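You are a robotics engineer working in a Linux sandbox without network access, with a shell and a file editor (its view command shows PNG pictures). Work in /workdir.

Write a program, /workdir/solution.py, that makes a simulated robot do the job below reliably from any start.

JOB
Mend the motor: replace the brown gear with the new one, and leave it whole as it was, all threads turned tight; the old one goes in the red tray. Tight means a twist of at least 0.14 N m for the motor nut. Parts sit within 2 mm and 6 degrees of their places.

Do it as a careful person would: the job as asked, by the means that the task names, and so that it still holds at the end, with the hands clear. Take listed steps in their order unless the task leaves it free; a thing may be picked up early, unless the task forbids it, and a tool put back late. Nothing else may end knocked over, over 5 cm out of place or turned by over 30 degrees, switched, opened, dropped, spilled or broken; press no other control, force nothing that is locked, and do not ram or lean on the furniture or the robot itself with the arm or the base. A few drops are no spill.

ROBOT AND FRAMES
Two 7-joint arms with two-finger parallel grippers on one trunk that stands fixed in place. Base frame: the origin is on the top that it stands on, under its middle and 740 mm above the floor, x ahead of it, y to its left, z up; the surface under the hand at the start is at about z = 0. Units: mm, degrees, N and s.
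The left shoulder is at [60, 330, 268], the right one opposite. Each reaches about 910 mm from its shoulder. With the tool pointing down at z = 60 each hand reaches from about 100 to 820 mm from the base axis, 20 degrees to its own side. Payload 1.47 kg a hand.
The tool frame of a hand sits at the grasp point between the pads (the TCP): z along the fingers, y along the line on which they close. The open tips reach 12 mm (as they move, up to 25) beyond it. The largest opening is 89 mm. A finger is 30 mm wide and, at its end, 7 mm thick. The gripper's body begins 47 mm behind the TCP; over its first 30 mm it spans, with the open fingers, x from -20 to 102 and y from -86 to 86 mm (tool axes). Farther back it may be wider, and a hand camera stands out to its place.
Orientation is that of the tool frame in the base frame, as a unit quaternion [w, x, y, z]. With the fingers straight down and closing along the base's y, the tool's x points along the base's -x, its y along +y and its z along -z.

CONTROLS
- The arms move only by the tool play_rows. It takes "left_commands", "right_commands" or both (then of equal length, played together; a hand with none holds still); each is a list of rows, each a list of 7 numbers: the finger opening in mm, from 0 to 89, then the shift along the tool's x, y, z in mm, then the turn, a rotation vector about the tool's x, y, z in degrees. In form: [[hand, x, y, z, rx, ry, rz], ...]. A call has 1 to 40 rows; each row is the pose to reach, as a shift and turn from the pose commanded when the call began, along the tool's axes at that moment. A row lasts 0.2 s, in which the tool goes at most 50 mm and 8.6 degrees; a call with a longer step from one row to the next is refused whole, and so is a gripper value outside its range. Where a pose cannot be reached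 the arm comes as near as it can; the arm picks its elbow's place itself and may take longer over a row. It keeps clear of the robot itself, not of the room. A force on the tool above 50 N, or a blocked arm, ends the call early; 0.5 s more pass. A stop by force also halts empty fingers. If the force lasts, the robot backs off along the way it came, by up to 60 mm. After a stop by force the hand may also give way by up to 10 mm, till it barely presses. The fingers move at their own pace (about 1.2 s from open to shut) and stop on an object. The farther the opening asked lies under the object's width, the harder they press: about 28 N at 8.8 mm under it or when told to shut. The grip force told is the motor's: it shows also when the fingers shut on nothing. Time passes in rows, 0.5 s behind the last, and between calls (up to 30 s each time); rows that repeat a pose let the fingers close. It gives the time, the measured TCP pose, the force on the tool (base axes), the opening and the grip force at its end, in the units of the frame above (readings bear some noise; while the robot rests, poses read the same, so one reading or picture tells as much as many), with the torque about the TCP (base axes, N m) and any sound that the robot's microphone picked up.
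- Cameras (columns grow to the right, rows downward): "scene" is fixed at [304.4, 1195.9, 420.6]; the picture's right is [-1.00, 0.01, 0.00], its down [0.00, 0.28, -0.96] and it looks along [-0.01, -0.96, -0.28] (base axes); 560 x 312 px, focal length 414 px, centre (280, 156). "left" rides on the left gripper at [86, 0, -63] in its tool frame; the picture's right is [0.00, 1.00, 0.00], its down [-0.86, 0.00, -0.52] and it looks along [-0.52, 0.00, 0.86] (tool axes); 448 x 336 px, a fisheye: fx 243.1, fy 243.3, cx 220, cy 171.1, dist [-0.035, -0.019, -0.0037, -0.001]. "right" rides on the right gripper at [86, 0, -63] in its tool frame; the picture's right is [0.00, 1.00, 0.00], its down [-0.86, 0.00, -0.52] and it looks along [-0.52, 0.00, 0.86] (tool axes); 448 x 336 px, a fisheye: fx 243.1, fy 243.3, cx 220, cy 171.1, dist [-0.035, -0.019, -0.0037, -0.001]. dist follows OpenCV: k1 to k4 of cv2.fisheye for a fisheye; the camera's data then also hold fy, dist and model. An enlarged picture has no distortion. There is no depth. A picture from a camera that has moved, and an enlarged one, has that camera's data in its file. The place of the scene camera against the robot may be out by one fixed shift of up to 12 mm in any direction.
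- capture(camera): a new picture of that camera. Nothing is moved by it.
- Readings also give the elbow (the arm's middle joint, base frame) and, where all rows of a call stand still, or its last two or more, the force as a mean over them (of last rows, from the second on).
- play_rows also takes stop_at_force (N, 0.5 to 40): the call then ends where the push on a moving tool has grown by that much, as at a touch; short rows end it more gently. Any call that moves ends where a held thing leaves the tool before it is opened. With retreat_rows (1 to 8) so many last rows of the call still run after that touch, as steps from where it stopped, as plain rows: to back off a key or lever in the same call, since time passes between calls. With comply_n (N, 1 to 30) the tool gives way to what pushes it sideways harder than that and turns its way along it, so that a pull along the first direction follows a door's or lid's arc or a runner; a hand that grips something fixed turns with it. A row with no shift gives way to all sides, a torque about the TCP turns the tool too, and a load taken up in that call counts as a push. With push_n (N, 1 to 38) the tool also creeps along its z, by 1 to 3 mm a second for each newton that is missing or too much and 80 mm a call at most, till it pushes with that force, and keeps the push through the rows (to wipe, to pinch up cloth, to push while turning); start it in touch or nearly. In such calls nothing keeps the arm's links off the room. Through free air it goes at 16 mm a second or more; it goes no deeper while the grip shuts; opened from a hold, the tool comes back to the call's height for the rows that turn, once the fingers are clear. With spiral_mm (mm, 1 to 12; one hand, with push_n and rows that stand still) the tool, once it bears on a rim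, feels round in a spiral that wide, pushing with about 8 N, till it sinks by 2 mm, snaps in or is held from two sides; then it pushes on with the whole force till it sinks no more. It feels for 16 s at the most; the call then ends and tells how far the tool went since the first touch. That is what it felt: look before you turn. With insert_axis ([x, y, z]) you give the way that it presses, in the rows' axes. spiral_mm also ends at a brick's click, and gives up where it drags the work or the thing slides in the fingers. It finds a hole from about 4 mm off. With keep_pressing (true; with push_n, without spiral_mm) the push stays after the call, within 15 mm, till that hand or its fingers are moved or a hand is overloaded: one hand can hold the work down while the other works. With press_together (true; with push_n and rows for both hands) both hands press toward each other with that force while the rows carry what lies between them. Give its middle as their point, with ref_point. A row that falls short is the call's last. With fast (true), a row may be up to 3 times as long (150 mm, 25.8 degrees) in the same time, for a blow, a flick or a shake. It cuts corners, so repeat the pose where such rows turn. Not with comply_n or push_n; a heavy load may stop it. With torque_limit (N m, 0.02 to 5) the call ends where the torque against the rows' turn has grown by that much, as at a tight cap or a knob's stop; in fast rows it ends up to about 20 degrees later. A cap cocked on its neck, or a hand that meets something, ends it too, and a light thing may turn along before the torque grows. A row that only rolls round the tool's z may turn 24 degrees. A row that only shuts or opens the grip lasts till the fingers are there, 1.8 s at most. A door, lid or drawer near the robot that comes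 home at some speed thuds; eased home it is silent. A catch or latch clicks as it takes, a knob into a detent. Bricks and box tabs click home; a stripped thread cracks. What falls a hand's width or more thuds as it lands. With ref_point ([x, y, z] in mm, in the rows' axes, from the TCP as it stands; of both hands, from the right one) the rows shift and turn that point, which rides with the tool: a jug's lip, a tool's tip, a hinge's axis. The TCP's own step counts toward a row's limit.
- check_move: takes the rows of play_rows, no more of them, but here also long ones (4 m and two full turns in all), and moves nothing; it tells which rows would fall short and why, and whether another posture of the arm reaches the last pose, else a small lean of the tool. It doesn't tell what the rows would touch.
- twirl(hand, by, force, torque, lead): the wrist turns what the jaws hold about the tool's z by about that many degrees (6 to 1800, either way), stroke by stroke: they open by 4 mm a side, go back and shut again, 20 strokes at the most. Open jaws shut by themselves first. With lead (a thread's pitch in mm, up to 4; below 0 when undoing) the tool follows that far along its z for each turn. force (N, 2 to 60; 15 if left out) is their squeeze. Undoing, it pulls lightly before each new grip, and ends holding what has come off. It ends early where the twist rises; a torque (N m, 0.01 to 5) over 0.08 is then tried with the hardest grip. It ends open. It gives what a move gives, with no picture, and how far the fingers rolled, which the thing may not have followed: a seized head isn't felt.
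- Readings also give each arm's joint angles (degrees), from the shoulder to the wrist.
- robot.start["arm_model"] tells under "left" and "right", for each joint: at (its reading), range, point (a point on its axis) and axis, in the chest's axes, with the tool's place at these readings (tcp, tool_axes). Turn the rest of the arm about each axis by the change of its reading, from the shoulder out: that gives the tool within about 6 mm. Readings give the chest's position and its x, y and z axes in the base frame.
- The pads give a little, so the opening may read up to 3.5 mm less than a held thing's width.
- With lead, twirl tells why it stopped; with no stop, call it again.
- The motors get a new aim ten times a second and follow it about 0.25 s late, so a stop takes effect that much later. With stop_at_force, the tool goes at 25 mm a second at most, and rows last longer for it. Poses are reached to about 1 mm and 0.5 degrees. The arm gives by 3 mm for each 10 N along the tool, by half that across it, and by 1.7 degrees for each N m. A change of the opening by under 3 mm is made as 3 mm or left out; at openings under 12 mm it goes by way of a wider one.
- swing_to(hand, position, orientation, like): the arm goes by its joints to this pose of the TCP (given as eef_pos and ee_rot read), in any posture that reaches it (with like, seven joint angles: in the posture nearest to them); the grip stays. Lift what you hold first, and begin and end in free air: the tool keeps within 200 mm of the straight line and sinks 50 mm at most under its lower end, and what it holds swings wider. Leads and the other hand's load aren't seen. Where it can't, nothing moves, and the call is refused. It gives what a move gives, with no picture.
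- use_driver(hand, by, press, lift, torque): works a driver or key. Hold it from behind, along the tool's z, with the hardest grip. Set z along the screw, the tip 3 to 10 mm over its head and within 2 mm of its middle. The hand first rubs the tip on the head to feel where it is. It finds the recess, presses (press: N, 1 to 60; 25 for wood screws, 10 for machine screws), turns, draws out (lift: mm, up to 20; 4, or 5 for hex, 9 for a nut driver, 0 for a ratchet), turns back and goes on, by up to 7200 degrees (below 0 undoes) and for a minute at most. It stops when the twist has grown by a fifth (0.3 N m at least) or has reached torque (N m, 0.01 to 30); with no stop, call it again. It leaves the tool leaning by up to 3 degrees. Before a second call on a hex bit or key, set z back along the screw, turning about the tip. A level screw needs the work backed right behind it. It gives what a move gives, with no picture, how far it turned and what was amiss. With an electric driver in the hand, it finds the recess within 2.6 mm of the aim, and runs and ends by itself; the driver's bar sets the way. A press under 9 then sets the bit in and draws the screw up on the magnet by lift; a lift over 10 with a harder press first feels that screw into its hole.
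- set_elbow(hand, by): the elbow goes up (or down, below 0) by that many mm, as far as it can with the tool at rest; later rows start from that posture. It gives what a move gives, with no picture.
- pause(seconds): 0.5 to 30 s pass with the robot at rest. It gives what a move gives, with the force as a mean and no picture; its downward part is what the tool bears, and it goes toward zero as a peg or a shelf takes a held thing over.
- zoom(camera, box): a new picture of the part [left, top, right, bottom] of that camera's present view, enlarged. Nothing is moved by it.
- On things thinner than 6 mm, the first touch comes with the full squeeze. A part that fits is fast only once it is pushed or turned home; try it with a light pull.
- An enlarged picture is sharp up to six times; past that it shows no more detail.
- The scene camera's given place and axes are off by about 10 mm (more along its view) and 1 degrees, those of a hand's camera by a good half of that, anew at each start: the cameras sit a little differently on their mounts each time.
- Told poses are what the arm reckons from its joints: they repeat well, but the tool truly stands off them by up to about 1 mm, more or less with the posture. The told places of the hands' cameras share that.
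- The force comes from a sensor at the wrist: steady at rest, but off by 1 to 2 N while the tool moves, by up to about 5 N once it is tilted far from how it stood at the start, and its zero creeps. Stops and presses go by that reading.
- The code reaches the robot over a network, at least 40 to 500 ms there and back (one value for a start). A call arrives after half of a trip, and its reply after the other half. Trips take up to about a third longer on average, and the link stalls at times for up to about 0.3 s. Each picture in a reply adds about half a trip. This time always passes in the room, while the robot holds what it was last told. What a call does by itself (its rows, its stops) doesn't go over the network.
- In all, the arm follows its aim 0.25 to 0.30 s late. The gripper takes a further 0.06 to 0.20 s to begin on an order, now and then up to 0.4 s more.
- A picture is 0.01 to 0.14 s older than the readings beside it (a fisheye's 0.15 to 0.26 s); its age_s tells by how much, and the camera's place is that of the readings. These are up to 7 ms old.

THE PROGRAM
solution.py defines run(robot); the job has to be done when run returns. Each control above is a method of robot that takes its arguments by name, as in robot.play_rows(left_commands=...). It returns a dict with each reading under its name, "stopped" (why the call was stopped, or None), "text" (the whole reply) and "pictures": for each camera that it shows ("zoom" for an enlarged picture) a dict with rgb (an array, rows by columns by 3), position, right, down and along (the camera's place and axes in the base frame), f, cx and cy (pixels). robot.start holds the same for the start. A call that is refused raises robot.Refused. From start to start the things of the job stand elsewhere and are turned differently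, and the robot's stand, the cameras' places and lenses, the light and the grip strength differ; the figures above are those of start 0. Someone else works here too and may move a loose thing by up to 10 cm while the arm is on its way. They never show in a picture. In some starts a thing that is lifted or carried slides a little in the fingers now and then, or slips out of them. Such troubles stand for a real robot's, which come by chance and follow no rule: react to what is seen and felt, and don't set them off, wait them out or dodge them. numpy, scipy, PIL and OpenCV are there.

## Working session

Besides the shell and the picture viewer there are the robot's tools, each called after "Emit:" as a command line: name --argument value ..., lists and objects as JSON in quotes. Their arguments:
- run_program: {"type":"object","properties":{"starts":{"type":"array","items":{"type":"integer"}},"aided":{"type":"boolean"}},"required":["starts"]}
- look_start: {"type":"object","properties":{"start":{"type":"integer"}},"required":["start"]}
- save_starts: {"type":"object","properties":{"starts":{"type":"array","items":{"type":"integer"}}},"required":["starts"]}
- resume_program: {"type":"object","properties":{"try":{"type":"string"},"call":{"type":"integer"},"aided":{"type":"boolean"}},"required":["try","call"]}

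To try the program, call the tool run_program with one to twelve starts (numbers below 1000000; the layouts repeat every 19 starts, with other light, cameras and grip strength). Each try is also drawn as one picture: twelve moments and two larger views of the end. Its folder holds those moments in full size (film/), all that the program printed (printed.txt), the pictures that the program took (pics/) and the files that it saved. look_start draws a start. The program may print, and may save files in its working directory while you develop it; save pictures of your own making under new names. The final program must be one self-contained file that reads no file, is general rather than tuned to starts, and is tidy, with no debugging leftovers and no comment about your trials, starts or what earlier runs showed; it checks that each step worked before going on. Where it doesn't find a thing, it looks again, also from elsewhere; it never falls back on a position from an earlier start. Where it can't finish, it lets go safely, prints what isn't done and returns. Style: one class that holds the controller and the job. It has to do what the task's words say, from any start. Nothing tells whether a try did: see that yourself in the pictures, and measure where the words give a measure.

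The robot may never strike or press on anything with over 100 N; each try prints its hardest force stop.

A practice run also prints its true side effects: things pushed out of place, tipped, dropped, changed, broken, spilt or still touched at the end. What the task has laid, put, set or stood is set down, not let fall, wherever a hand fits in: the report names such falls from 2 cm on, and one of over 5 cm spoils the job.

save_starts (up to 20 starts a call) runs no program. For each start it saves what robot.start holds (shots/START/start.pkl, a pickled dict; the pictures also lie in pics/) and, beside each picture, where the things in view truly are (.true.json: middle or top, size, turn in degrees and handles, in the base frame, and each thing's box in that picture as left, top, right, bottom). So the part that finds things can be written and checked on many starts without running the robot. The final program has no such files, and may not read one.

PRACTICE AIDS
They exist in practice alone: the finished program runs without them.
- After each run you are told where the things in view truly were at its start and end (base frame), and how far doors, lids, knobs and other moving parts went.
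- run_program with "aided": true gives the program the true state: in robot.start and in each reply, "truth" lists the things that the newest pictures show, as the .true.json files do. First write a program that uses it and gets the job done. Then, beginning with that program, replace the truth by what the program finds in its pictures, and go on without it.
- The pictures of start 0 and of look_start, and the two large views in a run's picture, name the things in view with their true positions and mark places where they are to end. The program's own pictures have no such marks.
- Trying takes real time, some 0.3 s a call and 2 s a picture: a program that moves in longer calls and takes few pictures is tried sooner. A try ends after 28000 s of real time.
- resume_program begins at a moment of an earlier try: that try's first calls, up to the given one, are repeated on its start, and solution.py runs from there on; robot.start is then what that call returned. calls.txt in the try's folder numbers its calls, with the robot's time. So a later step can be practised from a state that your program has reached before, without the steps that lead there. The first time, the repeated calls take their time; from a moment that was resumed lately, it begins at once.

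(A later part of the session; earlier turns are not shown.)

```bash
cd /workdir && ls -la . dev && cat dev/main.py
```

```text
.:
total 36
drwxr-xr-x  7 agent agent 4096 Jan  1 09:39 .
drwxr-xr-x 22 root  root  4096 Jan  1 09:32 ..
drwxr-xr-x  2 agent agent 4096 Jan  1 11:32 dev
drwxr-xr-x  2 agent agent 4096 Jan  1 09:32 pics
drwxr-xr-x 38 agent agent 4096 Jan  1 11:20 runs
drwxr-xr-x 21 agent agent 4096 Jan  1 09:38 shots
-rw-r--r--  1 agent agent 6603 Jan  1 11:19 solution.py
drwxr-xr-x  3 agent agent 4096 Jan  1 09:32 start0

dev:
total 164
drwxr-xr-x 2 agent agent  4096 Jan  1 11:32 .
drwxr-xr-x 7 agent agent  4096 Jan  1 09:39 ..
-rw-r--r-- 1 agent agent  5336 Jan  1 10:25 base.py
-rw-r--r-- 1 agent agent  1181 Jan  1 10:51 cal0.py
-rw-r--r-- 1 agent agent  2951 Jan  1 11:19 ctl.py
-rw-r--r-- 1 agent agent   290 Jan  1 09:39 e1.py
-rw-r--r-- 1 agent agent   477 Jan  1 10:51 e10.py
-rw-r--r-- 1 agent agent   963 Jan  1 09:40 e2.py
-rw-r--r-- 1 agent agent   587 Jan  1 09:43 e3.py
-rw-r--r-- 1 agent agent  2720 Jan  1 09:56 e4.py
-rw-r--r-- 1 agent agent  1622 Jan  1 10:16 e5.py
-rw-r--r-- 1 agent agent   819 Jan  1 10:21 e6.py
-rw-r--r-- 1 agent agent  1395 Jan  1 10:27 e7.py
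-rw-r--r-- 1 agent agent  2139 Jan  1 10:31 e8.py
-rw-r--r-- 1 agent agent  1904 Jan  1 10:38 e9.py
-rw-r--r-- 1 agent agent  7368 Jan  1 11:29 eye.py
-rw-r--r-- 1 agent agent   911 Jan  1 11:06 geo0.py
-rw-r--r-- 1 agent agent  2216 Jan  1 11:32 hook.py
-rw-r--r-- 1 agent agent 37320 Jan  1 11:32 main.py
-rw-r--r-- 1 agent agent   638 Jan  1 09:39 mont.py
-rw-r--r-- 1 agent agent   176 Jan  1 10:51 mount0.npy
-rw-r--r-- 1 agent agent  2715 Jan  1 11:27 mounts.pkl
-rwxr-xr-x 1 agent agent   149 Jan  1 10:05 pr.sh
-rw-r--r-- 1 agent agent  1113 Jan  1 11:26 t1.py
-rw-r--r-- 1 agent agent  1082 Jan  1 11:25 t2.py
-rw-r--r-- 1 agent agent  3248 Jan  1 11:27 t3.py
-rw-r--r-- 1 agent agent  1057 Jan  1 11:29 t4.py
-rw-r--r-- 1 agent agent  1587 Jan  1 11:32 t5.py
-rw-r--r-- 1 agent agent  1756 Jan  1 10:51 vis.py
-rw-r--r-- 1 agent agent  3652 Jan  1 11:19 x1.py
"""Mend the hub motor: strip it down to its gears, change the brown one and build it up again.

The left arm does the work, fingers down. Units are mm, degrees and N, in the robot's base frame.
A part's pose is [x, y, z, yaw, lean about x, lean about y] of the middle of its underside.
"""
import cv2
import numpy as np
from scipy.optimize import least_squares
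from scipy.spatial.transform import Rotation


def heading(degrees):
    return np.array([np.cos(np.radians(degrees)), np.sin(np.radians(degrees))])


def bearing_of(vector):
    return np.degrees(np.arctan2(vector[1], vector[0]))


def nearest(angle, period, wanted):
    """The angle, give or take whole periods, that lies closest to the wanted one."""
    return wanted + (angle - wanted + period / 2) % period - period / 2


def circle(radius, z, wall=0.0, at=(0.0, 0.0), count=48, arc=(0, 360), hole=False):
    """Outline points: rows of x, y, z, the outward normal's x, y and the depth of the wall below."""
    out = heading(arc[0] + (np.arange(count) + 0.5) / count * (arc[1] - arc[0])).T
    return np.c_[at + radius * out, np.full(count, z), -out if hole else out, np.full(count, wall)]


def band(inner, outer, z, wall=0.0, at=(0.0, 0.0), count=48):
    return np.r_[circle(outer, z, wall, at, count), circle(inner, z, wall, at, count, hole=True)]


def flat(normal, distance, span, z, wall, count=8):
    return np.array([[*(distance * heading(normal) + s * heading(normal + 90)), z, *heading(normal), wall]
                     for s in np.linspace(*span, count)])


BOARD_Z = 12.0
AXLE_TOP = 137.0
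PIN_CIRCLE = 27.0
PITCH = 1.25
SHOULDER = np.array([60.0, 330.0])
THIRDS, SIXTHS = range(0, 360, 120), range(0, 360, 60)

# Looks: the colour (tone) inside the outline, the turn after which it repeats (period), and the
# share of it that has to be seen. Sizes: radius, height, the width between the fingers, the height
# of the fingertips over the underside (bite), and that of the underside in the motor (seat).
PARTS = {
    'nut': dict(
        tone='dark', period=60, share=0.4, radius=11, height=15, width=19, bite=1.8, seat=127, on='shell',
        outline=np.vstack([flat(a, 9.5, (-4.4, 4.4), 15, 15) for a in SIXTHS] + [circle(6.25, 15, count=24)])),
    'washer': dict(
        tone='red', period=0, share=0.45, radius=12.5, height=5, width=25, bite=0.7, seat=122, on='shell',
        outline=band(6.27, 12.45, 5, 5)),
    'shell': dict(
        tone='dark', period=60, share=0.5, radius=60, height=78, width=44, bite=62, seat=44, on='bearing',
        outline=np.vstack([circle(2.05, 78, 0, 17.5 * heading(a), 12) for a in SIXTHS])),
    'bearing': dict(
        tone='red', period=0, share=0.45, radius=14, height=8, width=28, bite=0.7, seat=101, on='retainer',
        outline=band(8.6, 11.75, 8)),
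    'retainer': dict(
        tone='blue', period=120, share=0.25, radius=35, height=14, width=22, bite=4.5, seat=87, on='gears', mesh=93.5,
        outline=np.vstack([rows for a in THIRDS for rows in (
            circle(7.96, 3, 3, PIN_CIRCLE * heading(a), 20, (a - 135, a + 135)),
            circle(4.3, 3, 3, PIN_CIRCLE * heading(a), 16, hole=True),
            circle(10.95, 14, 14, count=8, arc=(a + 32, a + 88)),
            flat(a + 90, 4, (-19, -12), 3, 3, 6), flat(a - 90, 4, (12, 19), 3, 3, 6))])),
    'gear': dict(
        tone='blue', period=0, share=0.6, radius=19, height=12, width=38, bite=2, seat=75, on='gears', mesh=86.5,
        outline=band(6.22, 9.24, 12)),
    'gears': dict(
        tone='blue', period=120, share=0.4, radius=46, height=12, seat=75,
        outline=np.vstack([band(6.22, 9.24, 12, 0, PIN_CIRCLE * heading(a), 32) for a in THIRDS])),
}

# Poses from which the hand's camera overlooks the bench: x, y, z, yaw, pitch.
LOOKOUTS = [(340, 390, 400, -45, 20), (440, 440, 380, -90, 15), (330, 220, 400, -135, 15), (300, 520, 380, -45, 20)]


class MotorRepair:
    def __init__(self, robot):
        self.robot = robot
        self.now = robot.start
        self.aim, self.yaw, self.pitch, self.grip = self.tcp, 0.0, 0.0, 89.0
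        camera = robot.start['pictures']['left']
        self.lens = dict(camera, position=(camera['position'] - self.tcp) @ self.axes,
                         **{key: camera[key] @ self.axes for key in ('right', 'down', 'along')})
        self.mount = np.zeros(6)    # how the camera sits off its told place: shift and turn
        self.home = None            # the tool's yaw with the camera facing from the motor to the tray
        self.motor = None           # the axle's x, y
        self.tray = None            # the tray's x, y, yaw
        self.built_yaw = {}         # how parts were turned in the motor
        self.spots = {}             # where parts are to be parked
        self.lying = {}             # where loose parts were last known to be
        self.held = None            # the part in the fingers,
        self.offset = None          # its place along the tool's axes
        self.twist = 0.0            # and its yaw against the tool's

    # ------------------------------------------------------------------ moving

    @property
    def tcp(self):
        return np.array(self.now['left_eef_pos'], float)

    @property
    def axes(self):
        return Rotation.from_quat(np.roll(self.now['left_ee_rot'], -1)).as_matrix()

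    @property
    def force(self):
        return np.array(self.now['left_wrist_force'], float)

    @property
    def ahead(self):
        """The level direction from the fingers to the camera's side."""
        return heading(self.yaw + 180)

    @property
    def hang(self):
        """From the TCP to the underside of the held part."""
        return self.facing(self.yaw).apply(self.offset)

    @staticmethod
    def facing(yaw, pitch=0.0):
        return Rotation.from_euler('ZY', [yaw, 180 + pitch], degrees=True)

    @staticmethod
    def reach_of_tips(opening):
        return np.interp(opening, [0, 19, 30, 38, 45, 55, 70, 89], [24.7, 25.3, 25, 24.5, 23.8, 22.3, 18.9, 12.5])

    @staticmethod
    def handy(yaw, period, xy, bias=0.0):
        """Of the yaws that grip alike, the one nearest to the middle of the wrist's free range there."""
        return nearest(yaw, period, bearing_of(xy[:2] - SHOULDER) - 150 + bias)

    def move(self, *legs, **guards):
        """Play legs, each a dict of the xy, z, yaw, pitch and grip to reach, with the step and turn of a row.

        An empty leg is a row of standing still. Tells whether the arm got there without a stop.
        """
        poses, at, yaw, pitch, grip = [], self.aim, self.yaw, self.pitch, self.grip
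        for leg in legs:
            to = np.r_[leg.get('xy', at)[:2], leg.get('z', at[2])]
            roll, nod, grip = leg.get('yaw', yaw) - yaw, leg.get('pitch', pitch) - pitch, leg.get('grip', grip)
            way = np.linalg.norm(to - at)
            turn = leg.get('turn', 23.5 if way < 6 and nod == pitch == 0 else 8.4)
            count = int(np.ceil(max(way / leg.get('step', 40), np.hypot(roll, nod) / turn, 0.5) - 1e-6))
            poses += [(grip, at + s * (to - at), yaw + s * roll, pitch + s * nod) for s in np.arange(1, count + 1) / count]
            _, at, yaw, pitch = poses[-1]
        for first in range(0, len(poses), 40):
            batch, back = poses[first:first + 40], self.facing(self.yaw, self.pitch).inv()
            rows = [np.r_[g, back.apply(p - self.aim), (back * self.facing(y, n)).as_rotvec(degrees=True)].tolist()
                    for g, p, y, n in batch]
            before = self.yaw
            self.now = self.robot.play_rows(left_commands=rows, **guards)
            self.grip, self.aim, self.yaw, self.pitch = batch[-1]
            if self.now['stopped'] and 'stop_at_force' in guards and np.linalg.norm((self.aim - self.tcp)[:2]) < 2.5:
                self.aim = np.r_[self.aim[:2], self.tcp[2]]
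                return False
            if self.now['stopped'] or 'push_n' in guards or np.linalg.norm(self.aim - self.tcp) > 12:
                self.aim = self.tcp
                self.yaw = nearest(bearing_of(-self.axes[:, 1] @ [[0, 1], [-1, 0], [0, 0]]), 360, (before + self.yaw) / 2)
                return False
        return True

    def swing(self, x, y, z, yaw, pitch=0.0):
        """Go by the joints, into the posture with the elbow up."""
        azimuth = bearing_of([x, y] - SHOULDER)
        like = [-azimuth - 15, -45, 15, 140, 10, 85, 175 + yaw - azimuth]
        self.now = self.robot.swing_to(
            hand='left', position=[float(x), float(y), float(z)], like=[float(a) for a in like],
            orientation=np.roll(self.facing(yaw, pitch).as_quat(), 1).tolist())
        self.aim, self.yaw, self.pitch = np.array([x, y, z], float), yaw, pitch
        if np.linalg.norm(self.aim - self.tcp) > 5:
            raise RuntimeError('the arm did not reach its pose')

    def travel(self, xy, z, yaw=None, **more):
        """Go to a pose above everything on the way, and come to rest there."""
        yaw = self.yaw if yaw is None else yaw
        level = AXLE_TOP + 12 + (-self.hang[2] if self.held else 25)
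        if np.linalg.norm(xy[:2] - self.aim[:2]) < 45:
            level = min(level, self.aim[2])
        level = max(level, z)
        legs = [dict(z=level, step=30), {}] if self.aim[2] < level - 1 else []
        if abs(yaw - self.yaw) > 35 and self.pitch == 0:
            legs.append(dict(yaw=yaw))
        legs.append(dict(xy=xy, z=level, yaw=yaw, pitch=0.0, **more))
        if level > z:
            legs += [{}, dict(z=z, step=30)]
        if not self.move(*legs, {}, {}) and not self.dropped():
            raise RuntimeError('the arm was stopped on its way')

    def clear_right_hand(self):
        axes = Rotation.from_quat(np.roll(self.now['right_ee_rot'], -1)).as_matrix()
        way = (np.array([300.0, -220.0, 430.0]) - self.now['right_eef_pos']) @ axes
        count = int(np.linalg.norm(way) / 45) + 1
        self.now = self.robot.play_rows(right_commands=[[89.0, *(way * (i + 1) / count).tolist(), 0, 0, 0] for i in range(count)])

    # ------------------------------------------------------------------ seeing

    def in_camera(self, picture, points, mount):
        axes = np.c_[picture['right'], picture['down'], picture['along']]
        return ((points - picture['position']) @ axes - mount[:3]) @ Rotation.from_rotvec(mount[3:], degrees=True).as_matrix()

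    def project(self, picture, points):
        q = self.in_camera(picture, points, self.mount)
        if picture.get('model') == 'fisheye':
            off = np.hypot(q[..., 0], q[..., 1]) + 1e-9
            angle = np.arctan2(off, q[..., 2])
            scale = np.where(angle < 1.3, angle * np.polyval(np.r_[picture['dist'][::-1], 1], angle ** 2), 9) / off
        else:
            scale = 1 / np.maximum(q[..., 2], 1e-3)
        return q[..., :2] * scale[..., None] * [picture['f'], picture.get('fy', picture['f'])] + [picture['cx'], picture['cy']]

    def sample(self, picture, image, points):
        """The image's values at a 2-d array of points in space; NaN outside of the picture."""
        pixels = np.clip(self.project(picture, points) - 0.5, -9, 9999).astype(np.float32)
        return cv2.remap(image, pixels[..., 0], pixels[..., 1], cv2.INTER_LINEAR, borderValue=(np.nan,) * 3)

    @staticmethod
    def plane(middle, z, half, step, yaw=0.0):
        """A square grid of points on a level plane; its columns run toward yaw."""
        ticks = np.arange(-half, half + step / 2, step)
        xy = middle[:2] + ticks[None, :, None] * heading(yaw) + ticks[:, None, None] * heading(yaw + 90)
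        return np.dstack([xy, np.full(xy.shape[:2], z)])

    @staticmethod
    def tone(picture, name):
        """How red, blue, brown or dark each pixel is, whatever the brightness of the light."""
        r, g, b = cv2.split(cv2.GaussianBlur(picture['rgb'].astype(np.float32), (0, 0), 0.8))
        if name == 'dark':
            return -0.3 * np.log(np.maximum(np.maximum(r, g), b) + 8)
        return {'red': r - np.maximum(g, b), 'blue': b - (r + 2 * g) / 3, 'brown': r - b}[name] / (r + g + b + 30)

    def wide(self):
        return self.robot.capture(camera='left')['pictures']['left']

    def close_up(self, point, radius):
        """An enlarged picture that holds a ball of that radius round the point."""
        camera = dict(self.lens, position=self.tcp + self.axes @ self.lens['position'],
                      **{key: self.axes @ self.lens[key] for key in ('right', 'down', 'along')})
        size = np.array(self.lens['rgb'].shape[1::-1], float)
        span = camera['f'] * radius / np.linalg.norm(point - camera['position'])
        half = size / 2 * np.clip(2 * span / size[1], 1 / 6, 0.6)
        middle = np.clip(self.project(camera, point), half + 0.01, size - half - 0.01)
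        return self.robot.zoom(camera='left', box=np.r_[middle - half, middle + half].tolist())['pictures']['zoom']

    @staticmethod
    def silhouette(part, pose, eye):
        """The part's outline as seen from the eye: walls that face it end at their lower edge."""
< truncated lines 297-445 >
...0, 0]
            picture = self.close_up(guess[:3] + [0, 0, shell['height']], 36)
            pose = self.fit(picture, 'shell', guess, 14, loose=True)
            if pose is None:
                return False
            top = pose[:3] + Rotation.from_rotvec([*pose[4:], 0], degrees=True).apply([0, 0, shell['height']])
            sightings.append((picture, self.in_camera(picture, top, self.mount)))
            self.motor = top[:2] if len(sightings) == 1 else self.motor

        def misfit(x):
            top = np.r_[x[6:], shell['seat'] + shell['height']]
            return np.concatenate([self.in_camera(p, top, x[:6]) - seen for p, seen in sightings] + [x[:6] * np.repeat([0.06, 0.5], 3)])

        result = least_squares(misfit, np.r_[self.mount, self.motor])
        self.note('calibration', result.x, result.fun[:-6])
        if np.abs(result.fun[:-6]).max() > 1.0:
            return False
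        self.mount, self.motor = result.x[:6], result.x[6:]
        return True

    def view_motor(self, name, yaw=None, loose=False):
        """Look at a part in its seat in the motor, from one place and if need be from others."""
        yaw, part = self.home if yaw is None else yaw, PARTS[name]
        back, z = (72, 238) if self.held == 'shell' else (PIN_CIRCLE, 182)
        for higher, reach in ((0, 5), (40, 14)):
            self.travel(self.motor - back * heading(yaw + 180), z + higher, yaw)
            guess = np.r_[self.motor, part['seat'], self.built_yaw.get(name, yaw), 0, 0]
            pose = self.locate(name, guess, reach, loose)
            if pose is not None:
                return pose
        return None

    def find_in_motor(self, name, yaw=None):
        pose = self.view_motor(name, yaw)
        if pose is None:
            raise RuntimeError(f'the {name} was not found in the motor')
        self.motor = pose[:2]
        self.built_yaw.setdefault(name, pose[3])
        return pose

    def view_loose(self, name, guess, yaw, reach=9.0):
        part = PARTS[name]
        self.travel(guess[:2] - PIN_CIRCLE * heading(yaw + 180), max(guess[2] + part['height'] + 60, 125), yaw,
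                    grip=part['width'] + 14)
        return self.locate(name, guess, reach, loose=True)

    def find_loose(self, name, yaw):
        """The pose of a part that lies on the bench: where it was last, else wherever it is now."""
        part, last = PARTS[name], self.lying[name]
        pose = self.view_loose(name, last, yaw)
        if pose is not None:
            return pose
        for lookout in [(*last[:2], 300, self.home, 20)] + LOOKOUTS:
            self.swing(*lookout)
            self.move({})
            z = BOARD_Z + part['height']
            for xy in self.blobs(self.wide(), part['tone'], z, min(part['radius'], 11), self.aim, 350)[:6]:
                pose = self.locate(name, np.r_[xy, BOARD_Z, last[3], 0, 0], 10, loose=True)
                if pose is not None and np.linalg.norm(pose[:2] - self.motor) > 70:
                    pose = self.view_loose(name, np.r_[pose[:4], 0, 0], yaw)
                    if pose is not None:
                        return pose
                    break
        raise RuntimeError(f'the {name} was not found')

    def check_hand(self):
        """Measure how the held part sits in the fingers. Tells whether it sits level and near their middle."""
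        pose = self.locate(self.held, np.r_[self.tcp + self.hang, self.yaw + self.twist, 0, 0], 8, loose=True)
        if pose is None:
            return False
        self.offset, self.twist = self.facing(self.yaw).inv().apply(pose[:3] - self.tcp), pose[3] - self.yaw
        self.note('offset', self.offset)
        return np.hypot(*pose[4:]) < 3.5 and abs(self.offset[0]) < 6

    # ------------------------------------------------------------------ handling

    def dropped(self):
        """Tells whether the part has left the fingers, and notes where."""
        if not self.held or self.now['left_gripper_width'] > PARTS[self.held]['width'] - 5 and not self.now['stopped']:
            return False
        self.move({}, {}, {})
        if self.now['left_gripper_width'] > PARTS[self.held]['width'] - 5:
            return False
        self.lying[self.held] = np.r_[self.tcp[:2], BOARD_Z, self.yaw + self.twist, 0, 0]
        self.held = None
        return True

    def grasp(self, name, pose, yaw):
        part = PARTS[name]
        z = pose[2] + part['bite'] + self.reach_of_tips(part['width'])
        self.move(dict(xy=pose, yaw=yaw, grip=part['width'] + 12), {}, dict(z=z + min(part['height'], 20) + 4, step=20))
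        self.move(dict(z=z, step=5), stop_at_force=5)
        if self.aim[2] > z + 2.5:
            self.move(dict(z=self.aim[2] + 30))
            return False
        self.move(dict(grip=0))
        if abs(self.now['left_gripper_width'] - part['width']) > 2:
            self.move(dict(grip=part['width'] + 12), dict(z=self.aim[2] + 30))
            return False
        self.held, self.offset, self.twist = name, np.array([0, 0, self.tcp[2] - pose[2]]), pose[3] - yaw
        return True

    def release(self, rise=45):
        name, self.held = self.held, None
        self.move(dict(grip=PARTS[name]['width'] + 9), dict(z=self.aim[2] + 12, step=6), dict(z=self.aim[2] + rise, step=25))

    def draw_off(self):
        """Lift the held part clear of the axle."""
        clear = AXLE_TOP + 4 - self.hang[2]
        if self.held == 'bearing':
            self.wring(clear)
        else:
            self.move(dict(z=min(self.aim[2] + 55, clear), step=5), stop_at_force=14)
            if self.held and not self.dropped() and self.now['stopped']:
                self.move(dict(z=self.aim[2] - 1))
                self.release()
        return self.held is not None and not self.dropped()

    def wring(self, z):
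        """Work a tight part along the axle by turning it to and fro, which takes little axial force."""
        start, yaw = self.aim[2], self.yaw
        count = 2 * int(np.ceil(abs(z - start) / 9))
        for i in range(0, count, 2):
            there, back = (start + (z - start) * (i + k) / count for k in (1, 2))
            self.move(dict(z=there, yaw=yaw - 130), dict(z=back, yaw=yaw))
            if self.dropped() or self.force[2] > 25:
                return

    def set_down(self, xy, z, yaw):
        """Stand the held part at that place. Tells whether it got there."""
        name = self.held
        self.travel(xy, z + 14 - self.hang[2], yaw)
        if self.dropped() or not self.held:
            return False
        self.move(dict(z=self.aim[2] - 32, step=2.5), stop_at_force=3)
        self.lying[name] = np.r_[(self.tcp + self.hang)[:2], z, self.yaw + self.twist, 0, 0]
        self.release()
        return True

    def lower_into(self, place):
        """Lower the held part over its axle or pin, feeling for the bore and the mesh. Tells whether it got down."""
        part, hang, yaw = PARTS[self.held], self.hang, self.yaw
        low = place[2] - hang[2]
        floor = max(low, place[2] + part['bite'] + self.reach_of_tips(part['width']) - 1)
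        twists = iter((1, -1, 2, -2, 3) * 2)
        self.move(dict(xy=place[:2] - hang[:2], step=20), {})
        for _ in range(8):
            if self.aim[2] > floor + 1.5:
                self.move(dict(z=low - 1.2, step=5), stop_at_force=10)
            self.note('lowered', self.tcp[2] + hang[2] - place[2])
            if self.dropped():
                return False
            if self.tcp[2] < floor + 1.5:
                return True
            if abs(self.tcp[2] + hang[2] - part.get('mesh', 0)) < 2.5:
                self.move(dict(z=self.aim[2] + 2), dict(yaw=yaw + next(twists) * (3.5 if self.held == 'gear' else 1.5)))
            else:
                self.move({}, {}, push_n=8, spiral_mm=3)
        return False

    # ------------------------------------------------------------------ the job

    def undo_nut(self):
        part = PARTS['nut']
        pose = self.find_in_motor('nut', self.yaw)
        self.find_in_motor('shell', self.yaw)
        start = self.handy(pose[3] - 90, 60, self.motor, -100)
        if not self.grasp('nut', np.r_[self.motor, pose[2:]], start):
            raise RuntimeError('the nut could not be gripped')
        xy, z, regrip = self.motor, self.aim[2], []
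        for _ in range(24):
            z += PITCH / 2
            self.move(*regrip, dict(z=z, yaw=start + 180), dict(z=z + 2.5), {})
            if self.force[2] > -3:
                self.move(dict(z=z + 14, step=4), stop_at_force=7)
                if not self.now['stopped']:
                    return
            xy = xy + 0.05 * self.force[:2]
            regrip = [dict(z=z), dict(grip=part['width'] + 9), dict(xy=xy), dict(yaw=start), dict(grip=0)]
        raise RuntimeError('the nut did not come off')

    def take_off(self, name):
        for _ in range(4):
            if not self.held:
                if not self.grasp(name, self.find_in_motor(name), self.home) or not self.draw_off():
                    continue
            self.set_down(self.spots[name], BOARD_Z, self.home)
            return
        raise RuntimeError(f'the {name} did not come off')

    def pins(self, gears):
        return [gears[:2] + PIN_CIRCLE * heading(gears[3] + a) for a in THIRDS]

    def take_out_brown_gear(self):
        gears = self.find_in_motor('gears')
        picture = self.close_up(gears[:3] + [0, 0, 12], 52)
        image = self.tone(picture, 'brown')
        brown = [np.nanmedian(self.sample(picture, image, circle(13.5, gears[2] + 12, at=pin)[None, :, :3])) for pin in self.pins(gears)]
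        self.note('brown', brown)
        if max(brown) - np.median(brown) < 0.08:
            raise RuntimeError('no brown gear was found')
        self.built_yaw['gears'] = gears[3] + THIRDS[int(np.argmax(brown))]
        yaw = self.handy(self.built_yaw['gears'], 180, self.motor)
        for _ in range(4):
            gears = self.find_in_motor('gears', yaw)
            if self.grasp('gear', np.r_[self.pins(gears)[0], gears[2:]], yaw) and self.draw_off():
                break
        else:
            raise RuntimeError('the brown gear did not come off')
        new_gear = self.lying['gear']
        self.travel(self.tray[:2], 200)
        tray = self.spot_tray(self.wide(), self.tray, 200)
        self.note('tray', self.tray, tray)
        self.set_down(self.tray[:2] if tray is None else tray[:2], BOARD_Z + 4, yaw)
        self.lying['gear'] = new_gear
        return yaw

    def bring(self, name, yaw, tool_yaw=None):
        """Fetch a part and hold it over the motor. Gives the pose of its place, or None if it has to be fetched again."""
        part = PARTS[name]
        pose = self.find_loose(name, yaw)
        self.lying[name] = np.r_[pose[:4], 0, 0]
        grip_yaw = nearest(pose[3] - 90, 60, yaw) if name == 'nut' else yaw
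        if not self.grasp(name, pose, grip_yaw):
            return None
        under = self.find_in_motor(part['on'], yaw if tool_yaw is None else tool_yaw)
        if self.dropped() or not self.held:
            return None
        if not self.check_hand():
            self.set_down(self.lying[name], self.lying[name][2], grip_yaw)
            return None
        if part['period'] and name != 'nut':
            self.move(dict(yaw=nearest((under[3] if name == 'retainer' else self.built_yaw[name]) - self.twist, part['period'], yaw)))
        return np.r_[self.pins(under)[0] if name == 'gear' else under[:2], part['seat']]

    def put_on(self, name, yaw):
        for _ in range(5):
            place = self.bring(name, yaw)
            if place is None:
                continue
            if name == 'bearing':
                if self.fit_bearing(place):
                    return
            elif self.lower_into(place):
                self.release()
                self.view_motor('gears' if name == 'gear' else name, yaw, loose=True)
                return
            if self.held:
                self.draw_off()
                self.set_down(self.lying[name], self.lying[name][2], yaw)
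        raise RuntimeError(f'the {name} did not go back on')

    def fit_bearing(self, place):
        part, hang = PARTS['bearing'], self.hang
        self.move(dict(xy=place[:2] - hang[:2], step=20), {})
        self.move(dict(z=AXLE_TOP - 8 - hang[2], step=4), stop_at_force=6)
        self.note('bearing touch', self.tcp[2] + hang[2])
        self.wring(place[2] - hang[2] - 1)
        self.release(50)
        pose = self.view_motor('bearing', loose=True)
        top = place[2] + part['height'] + self.reach_of_tips(16)
        self.move(dict(xy=place, grip=16), {}, dict(z=AXLE_TOP + 30, step=15))
        self.move(dict(z=top - 14, step=5), stop_at_force=32)
        self.note('bearing pressed', self.tcp[2] - top)
        self.move(dict(z=182, step=15))
        self.view_motor('bearing', loose=True)
        return True

    def do_up_nut(self):
        part = PARTS['nut']
        start = self.handy(self.home, 1, self.motor, 75)
        for _ in range(5):
            place = self.bring('nut', self.home, start)
            if place is not None:
                break
        hang = self.hang
        self.move(dict(xy=place[:2] - hang[:2], step=20), {})
        self.move(dict(z=AXLE_TOP - 8 - hang[2], step=3), stop_at_force=4)
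        self.note('nut touch', self.tcp[2] + hang[2])
        xy, z, regrip = self.motor, self.aim[2] - 1, []
        for stroke in range(22):
            z -= PITCH / 2
            if not self.move(*regrip, dict(z=z, yaw=start - 180), torque_limit=0.12):
                break
            xy = xy + 0.05 * self.force[:2]
            regrip = [dict(grip=part['width'] + 9), dict(xy=xy), dict(yaw=start), dict(grip=0)]
        self.note('nut seated', stroke, self.yaw, self.tcp[2] + hang[2])
        yaw = nearest(self.yaw, 60, start - 60)
        self.move(dict(grip=part['width'] + 9), dict(xy=xy), dict(yaw=yaw), dict(grip=0), {})
        self.move(dict(yaw=yaw - 60, turn=2), torque_limit=0.22)
        self.now = self.robot.pause(seconds=0.5)
        self.note('tight', yaw - self.yaw, self.now['left_moment'], self.now['left_gripper_width'])
        self.release()
        self.view_motor('nut', self.yaw, loose=True)

    def mend(self):
        self.clear_right_hand()
        for _ in range(3):
            self.survey()
            if self.calibrate():
                break
        else:
            raise RuntimeError('the motor could not be seen clearly')
        self.undo_nut()
        for name in ('nut', 'washer', 'shell', 'bearing', 'retainer'):
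            self.take_off(name)
        yaw = self.take_out_brown_gear()
        self.put_on('gear', yaw)
        self.swing(*self.motor, 200, self.home)
        for name in ('retainer', 'bearing', 'shell', 'washer'):
            self.put_on(name, self.home)
        self.do_up_nut()
        self.travel(self.motor + 120 * heading(self.home + 180), 300, self.home)

    def note(self, *what):
        pass


def run(robot):
    MotorRepair(robot).mend()
```

```bash
cd /workdir && cat dev/hook.py && cat dev/t5.py && cat dev/pr.sh && cat dev/vis.py && ls runs
```

```text
# ---- development hook
import traceback
np.set_printoptions(precision=2, suppress=True, linewidth=220)
class _Tap:
    def __init__(s, robot):
        s._r = robot; s.start = robot.start; s.Refused = robot.Refused; s.log = open('log.txt', 'w'); s.n = 0; s.t = 0; s.truth = {}
    def w(s, line):
        s.log.write(line + '\n'); s.log.flush()
    def __getattr__(s, name):
        f = getattr(s._r, name)
        def call(**kw):
            r = f(**kw); s.n += 1; s.t = r.get('t', s.t)
            opts = {k: v for k, v in kw.items() if 'commands' not in k and k not in ('hand', 'camera', 'box', 'like', 'orientation')}
            if name in ('capture', 'zoom'):
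                t = r.get('truth'); t = (t if isinstance(t, list) else t.get('things', [])) if t else []
                news = []
                for o in t:
                    if 'centre' in o and 'plug' not in o['name'] and 'lead' not in o['name']:
                        v = (o['centre'], o.get('yaw'), o.get('tilt'))
                        if v not in s.truth.setdefault(o['name'], [])[-(3 if o['name'] == 'gear' else 1):]: s.truth[o['name']].append(v); news.append(f"{o['name']} {v[0]} y{v[1]} t{v[2]}")
                s.w(f"#{s.n} {name} " + '; '.join(news))
            else:
                extra = [l for l in r['text'].split('\n') if not l.startswith(('right_', 'chest', 'left_', 't:', 'truth', 'left joints allow', 'right joints allow'))]
                q = Rotation.from_quat(np.roll(r['left_ee_rot'], -1)).as_matrix()
                s.w(f"#{s.n} t={s.t} {name[:4]} {opts or ''} p={r['left_eef_pos']} y={np.degrees(np.arctan2(-q[1,0], -q[0,0])):.1f} F={r['left_wrist_force']} Mz={r['left_moment'][2]} w={r['left_gripper_width']} j={np.round(r['left_joint angles']).astype(int).tolist()} " + ' | '.join(extra)[:260])
            return r
        return call
def _note(self, *what):
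    self.robot.w('    ' + ' '.join(str(np.round(w, 2)) if not isinstance(w, (str, dict)) and w is not None else str(w) for w in what))
MotorRepair.note = _note
def run(robot):
    tap = _Tap(robot); job = MotorRepair(tap)
    try:
        job.mend()
    except Exception as e:
        tap.w(traceback.format_exc()); print('FAILED', repr(e), tap.n)
import sys, glob, pickle, json, time; sys.path.insert(0, 'dev')
from main import *
from PIL import Image
np.set_printoptions(precision=1, suppress=True, linewidth=200)
tiles = []
for i in range(19):
    class R: start = pickle.load(open(f'shots/{i}/start.pkl', 'rb'))
    tr = {o['name']: np.array(o['centre'][:2]) for o in json.load(open(f"shots/{i}/pics/000_scene.true.json"))['things'] if 'centre' in o}
    j = MotorRepair(R); p = R.start['pictures']['left']; t = time.time()
    j.tray = j.spot_tray(p, j.aim, 500); b = j.blobs(p, 'red', 125, 12, j.aim, 420)
    rank = [k for k, q in enumerate(b) if np.linalg.norm(q - tr['motor shell']) < 20]
    if j.tray is None: print(i, 'no tray'); continue
    j.motor = tr['motor shell']; j.home = j.handy(bearing_of(j.tray[:2] - j.motor), 180, j.motor)
    g = j.blobs(p, 'blue', 32, 9, j.tray, 300); sp = j.plan_spots(p)
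    uv = lambda q: np.array([(q - j.motor) @ heading(-135) + 174.7, (q - j.motor) @ heading(-45) - 31.8]).round().astype(int).tolist()
    print(i, 'tray', j.tray - [*tr['red tray'], 0], 'motor rank', rank, len(b), b[rank[0]] - j.motor if rank else '', 'gear', uv(g[0]), len(g), round(j.home), sp and [uv(v) for v in sp.values()], f'{time.time()-t:.1f}')
    xy, bare = j.bare_board(p); im = np.nan_to_num(j.sample(p, p['rgb'].astype(np.float32), np.dstack([xy, np.full(xy.shape[:2], 12.)])))
    im[bare] = im[bare] * [1, 1, .5]; tiles.append(im[70:240].astype(np.uint8))
tiles += [tiles[0] * 0] * (20 - len(tiles))
Image.fromarray(np.vstack([np.hstack(tiles[i:i + 5]) for i in range(0, 20, 5)])).save('/tmp/m.png')
#!/bin/bash
# compact view of printed.txt
grep -v "^     {" runs/$1*/printed.txt | sed -e 's/ j=\[[^]]*\]//' -e 's/ stop=None//' | cut -c1-${2:-170}
import json, numpy as np, cv2
from PIL import Image
from scipy.spatial.transform import Rotation as Rot
def load(path):
    path = path[:-4] if path.endswith('.png') else path
    d = json.load(open(path + '.json')); d['rgb'] = np.array(Image.open(path + '.png').convert('RGB'))
    for k in ('position', 'right', 'down', 'along'): d[k] = np.array(d[k])
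    return d
def axes(p):
    A = np.array([p['right'], p['down'], p['along']]).T
    u, _, vt = np.linalg.svd(A); return u @ vt
def proj(p, P, mount=np.zeros(6)):
    A = axes(p); q = (np.asarray(P, float) - p['position']) @ A - mount[:3]
    q = q @ Rot.from_rotvec(mount[3:]).as_matrix()
    if p.get('model') == 'fisheye':
        r = np.hypot(q[..., 0], q[..., 1]) + 1e-9; th = np.arctan2(r, q[..., 2]); k = p['dist']
        d = th * (1 + k[0] * th**2 + k[1] * th**4 + k[2] * th**6 + k[3] * th**8) / r
        return np.stack([p['cx'] + p['f'] * d * q[..., 0], p['cy'] + p['fy'] * d * q[..., 1]], -1)
    return np.stack([p['cx'] + p['f'] * q[..., 0] / q[..., 2], p['cy'] + p['f'] * q[..., 1] / q[..., 2]], -1)
def top(p, c, half, res, mount=np.zeros(6)):
    g = np.arange(-half, half + res / 2, res); X, Y = np.meshgrid(c[0] + g, c[1] - g)
    uv = proj(p, np.stack([X, Y, np.full_like(X, c[2])], -1), mount).astype(np.float32)
    return cv2.remap(p['rgb'], uv[..., 0] - .5, uv[..., 1] - .5, cv2.INTER_LINEAR)
def dots(p, amin=60):
    g = cv2.GaussianBlur(p['rgb'].astype(np.float32).max(2), (0, 0), 1)
    bg = cv2.morphologyEx(g, cv2.MORPH_CLOSE, np.ones((51, 51), np.uint8))
    n, lab, st, cen = cv2.connectedComponentsWithStats((g < 0.62 * bg).astype(np.uint8))
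    return [(cen[i] + .5, st[i, 4]) for i in range(1, n) if amin < st[i, 4] < 1400 and st[i, 4] > 0.7 * st[i, 2] * st[i, 3]]
002_start0
003_start0
004_start0
005_start0
006_start0
007_start0
008_start0
009_start0
010_start0
011_start0
012_start0
013_start0
014_start0
015_start0
016_start1
016_start14
016_start2
016_start3
017_start4
017_start5
017_start6
017_start7
017_start8
017_start9
018_start10
018_start100
018_start101
018_start102
018_start103
018_start11
018_start12
018_start13
018_start15
018_start16
018_start17
018_start18
```

```bash
cd /workdir && sed -n 225,385p dev/main.py
```

```text
        ticks = np.arange(-half, half + step / 2, step)
        xy = middle[:2] + ticks[None, :, None] * heading(yaw) + ticks[:, None, None] * heading(yaw + 90)
        return np.dstack([xy, np.full(xy.shape[:2], z)])

    @staticmethod
    def tone(picture, name):
        """How red, blue, brown or dark each pixel is, whatever the brightness of the light."""
        r, g, b = cv2.split(cv2.GaussianBlur(picture['rgb'].astype(np.float32), (0, 0), 0.8))
        if name == 'dark':
            return -0.3 * np.log(np.maximum(np.maximum(r, g), b) + 8)
        return {'red': r - np.maximum(g, b), 'blue': b - (r + 2 * g) / 3, 'brown': r - b}[name] / (r + g + b + 30)

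    def wide(self):
        return self.robot.capture(camera='left')['pictures']['left']

    def close_up(self, point, radius):
        """An enlarged picture that holds a ball of that radius round the point."""
        camera = dict(self.lens, position=self.tcp + self.axes @ self.lens['position'],
                      **{key: self.axes @ self.lens[key] for key in ('right', 'down', 'along')})
        size = np.array(self.lens['rgb'].shape[1::-1], float)
        span = camera['f'] * radius / np.linalg.norm(point - camera['position'])
        half = size / 2 * np.clip(2 * span / size[1], 1 / 6, 0.6)
        middle = np.clip(self.project(camera, point), half + 0.01, size - half - 0.01)
        return self.robot.zoom(camera='left', box=np.r_[middle - half, middle + half].tolist())['pictures']['zoom']

    @staticmethod
    def silhouette(part, pose, eye):
        """The part's outline as seen from the eye: walls that face it end at their lower edge."""
        outline = part['outline']
        turn = (Rotation.from_rotvec([*pose[4:], 0], degrees=True) * Rotation.from_euler('z', pose[3], degrees=True)).as_matrix()
        points, normals = outline[:, :3] @ turn.T + pose[:3], outline[:, 3:5] @ turn[:, :2].T
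        facing = np.sum(normals * (eye - points), axis=1) > 0
        return points - np.outer(facing * outline[:, 5], turn[:, 2]), normals

    def rough_fit(self, picture, image, part, guess, reach):
        """Try all level shifts within reach, and all yaws."""
        grid = self.plane(np.zeros(2), 0.0, reach, 0.7).reshape(-1, 1, 3)
        best = -np.inf, guess
        for yaw in guess[3] + np.arange(-part['period'] / 2, part['period'] / 2 + 0.1, 3.0):
            pose = np.r_[guess[:3], yaw, guess[4:]]
            points, normals = self.silhouette(part, pose, picture['position'])
            step = (self.sample(picture, image, points - 0.9 * normals + grid)
                    - self.sample(picture, image, points + 0.9 * normals + grid))
            score = np.clip(np.nan_to_num(step), -0.05, 0.15).mean(axis=1)
            if score.max() > best[0]:
                best = score.max(), pose + np.r_[grid[score.argmax(), 0], 0, 0, 0]
        return best[1]

    def edges(self, picture, image, part, pose, span):
        """The edge pixel near each outline point, and the direction across it in mm a pixel (zero if none)."""
        points, normals = self.silhouette(part, pose, picture['position'])
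        steps = np.arange(-span - 0.3, span + 0.31, 0.05)
        profile = self.sample(picture, image, points[:, None] + steps[:, None] * normals[:, None])
        windows = np.lib.stride_tricks.sliding_window_view(np.nan_to_num(-np.diff(profile)), 12, axis=1)
        first = windows.sum(axis=2).argmax(axis=1)
        slopes = windows[np.arange(len(points)), first]
        weights = np.maximum(slopes, 0) ** 2 + 1e-12
        points = points + normals * (steps[first] + 0.05 * weights @ (np.arange(12) + 0.5) / weights.sum(axis=1))[:, None]
        pixels = self.project(picture, points)
        across = (self.project(picture, points + np.cross([0, 0, 0.1], normals)) - pixels)[:, ::-1] * [1, -1]
        per_mm = 10 * np.sum(across * (self.project(picture, points + 0.1 * normals) - pixels), axis=1)
        return pixels, across * ((slopes.sum(axis=1) > 0.07) / (per_mm + 1e-12))[:, None]

    def fit(self, picture, name, guess, reach, loose):
        """The pose at which the outline lies on the picture's edges, or None. A loose fit finds height and lean too."""
        part = PARTS[name]
        image = self.tone(picture, part['tone'])
        pose = self.rough_fit(picture, image, part, guess, reach)
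        free = np.diag([1, 1, loose, part['period'] > 0, loose, loose]).astype(float)

        def misfit(change):
            points, _ = self.silhouette(part, pose + free @ change, picture['position'])
            return np.r_[np.sum((self.project(picture, points) - pixels) * across, axis=1), 0.01 * change]

        for span in (1.4, 0.8, 0.4):
            pixels, across = self.edges(picture, image, part, pose, span)
            result = least_squares(misfit, np.zeros(6), loss='cauchy', f_scale=span / 4)
            pose = pose + free @ result.x
        share = np.mean((np.abs(result.fun[:-6]) < 0.2) & across.any(axis=1))
        self.note(f'fit {name} loose={int(loose)} share={share:.2f}', pose, pose - guess)
        return pose if share >= part['share'] else None

    def locate(self, name, guess, reach=6.0, loose=False):
        part = PARTS[name]
        size = np.linalg.norm(part['outline'][:, :2], axis=1).max()
        picture = self.close_up(guess[:3] + [0, 0, part['outline'][:, 2].mean()], size + reach + 2)
        return self.fit(picture, name, guess, reach, loose)

    def blobs(self, picture, tone, z, radius, around, half):
        """Where a patch of that tone and radius stands out on the plane at z, the clearest first."""
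        grid = self.plane(around, z, half, 1.5)
        image = self.sample(picture, self.tone(picture, tone), grid)
        image = np.where(np.isnan(image), np.nanmedian(image), image).astype(np.float32)
        inner = cv2.GaussianBlur(image, (0, 0), radius / 2.5)
        turns = [np.round(heading(a) * (radius + 9) / 1.5).astype(int) for a in range(0, 360, 30)]
        smooth = cv2.GaussianBlur(image, (0, 0), 2)
        score = inner - np.sort([np.roll(smooth, tuple(t), (0, 1)) for t in turns], axis=0)[-4]
        peaks = np.argwhere((score == cv2.dilate(score, np.ones((15, 15)))) & (score > 0.025))
        return [grid[i, j, :2] for i, j in sorted(peaks, key=lambda p: -score[tuple(p)])]

    def spot_tray(self, picture, around, half):
        """The x, y and yaw of the red square, or None."""
        grid = self.plane(around, BOARD_Z + 18, half, 2.0)
        red = (np.nan_to_num(self.sample(picture, self.tone(picture, 'red'), grid)) > 0.2).astype(np.uint8)
        for contour in cv2.findContours(red, cv2.RETR_EXTERNAL, cv2.CHAIN_APPROX_NONE)[0]:
            middle, sides, yaw = cv2.minAreaRect(contour)
            if 44 < min(sides) and max(sides) < 62 and cv2.contourArea(contour) > 0.85 * sides[0] * sides[1]:
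                return np.r_[grid[0, 0, :2] + 2 * np.array(middle), yaw]
        return None

    def spot_motor(self, picture):
        """The shell's pose, found by the red washer and confirmed by the dots on the hub; or None."""
        for xy in self.blobs(picture, 'red', PARTS['washer']['seat'] + 3, 12, self.aim, 420)[:5]:
            pose = self.locate('shell', np.r_[xy, PARTS['shell']['seat'], 0, 0, 0], 12, loose=True)
            if pose is not None and abs(pose[2] - PARTS['shell']['seat']) < 25:
                return pose
        return None

    def bare_board(self, picture):
        """A grid that runs from the motor toward the tray, and where on it the board is bare."""
        grid = self.plane((self.motor + self.tray[:2]) / 2, BOARD_Z, 300, 2.0, self.home + 180)
        colour = np.log(np.nan_to_num(self.sample(picture, cv2.GaussianBlur(picture['rgb'].astype(np.float32), (0, 0), 0.8), grid)) + 10)
        light = colour.mean(axis=2)
        tint = colour - light[..., None]
        middle = len(grid) // 2
        grey = np.median(tint[middle - 10:middle + 30, middle - 35:middle + 35], axis=(0, 1))
        usual = cv2.medianBlur((light * 45).astype(np.uint8), 31) / 45
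        bare = (np.abs(tint - grey).max(axis=2) < 0.1) & (light - usual < 0.17) & (light - usual > -0.45)
        labels = cv2.connectedComponents(cv2.morphologyEx(bare.astype(np.uint8), cv2.MORPH_OPEN, np.ones((5, 5))), connectivity=4)[1]
        board = np.bincount(labels[middle - 10:middle + 30, middle - 35:middle + 35].ravel(), minlength=2)[1:].argmax() + 1
        return grid[..., :2], labels == board

    def plan_spots(self, picture):
        """Parking places on the bare board, close to the motor, with room for the fingers; or None."""
        xy, bare = self.bare_board(picture)
        bare &= np.linalg.norm(xy - self.motor, axis=2) > 90
        along = (xy - self.motor) @ heading(self.home + 180)
        cost, spots = along + 0.05 * np.linalg.norm(xy - SHOULDER, axis=2), {}
        for name in ('shell', 'retainer', 'bearing', 'washer', 'nut'):
            radius = PARTS[name]['radius']
            if radius > 30:
                room = cv2.getStructuringElement(cv2.MORPH_ELLIPSE, (radius + 4, radius + 4))
            else:
                room = np.ones((int(radius) + 18, 19), np.uint8)
            fits = cv2.erode(bare.astype(np.uint8), room, borderValue=0) > 0
            if spots:
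                fits &= (xy - spots['shell']) @ heading(self.home + 180) > 82
            if not fits.any():
                return None
            spots[name] = xy[fits][cost[fits].argmin()]
            bare &= np.linalg.norm(xy - spots[name], axis=2) > radius + 3
        return spots

    def survey(self):
        """Find the motor, the tray and room to park the parts."""
        for lookout in LOOKOUTS:
            self.swing(*lookout)
            self.move({})
            picture = self.wide()
            tray, shell = self.spot_tray(picture, self.aim, 500), self.spot_motor(picture)
            self.tray = self.tray if tray is None else tray
```

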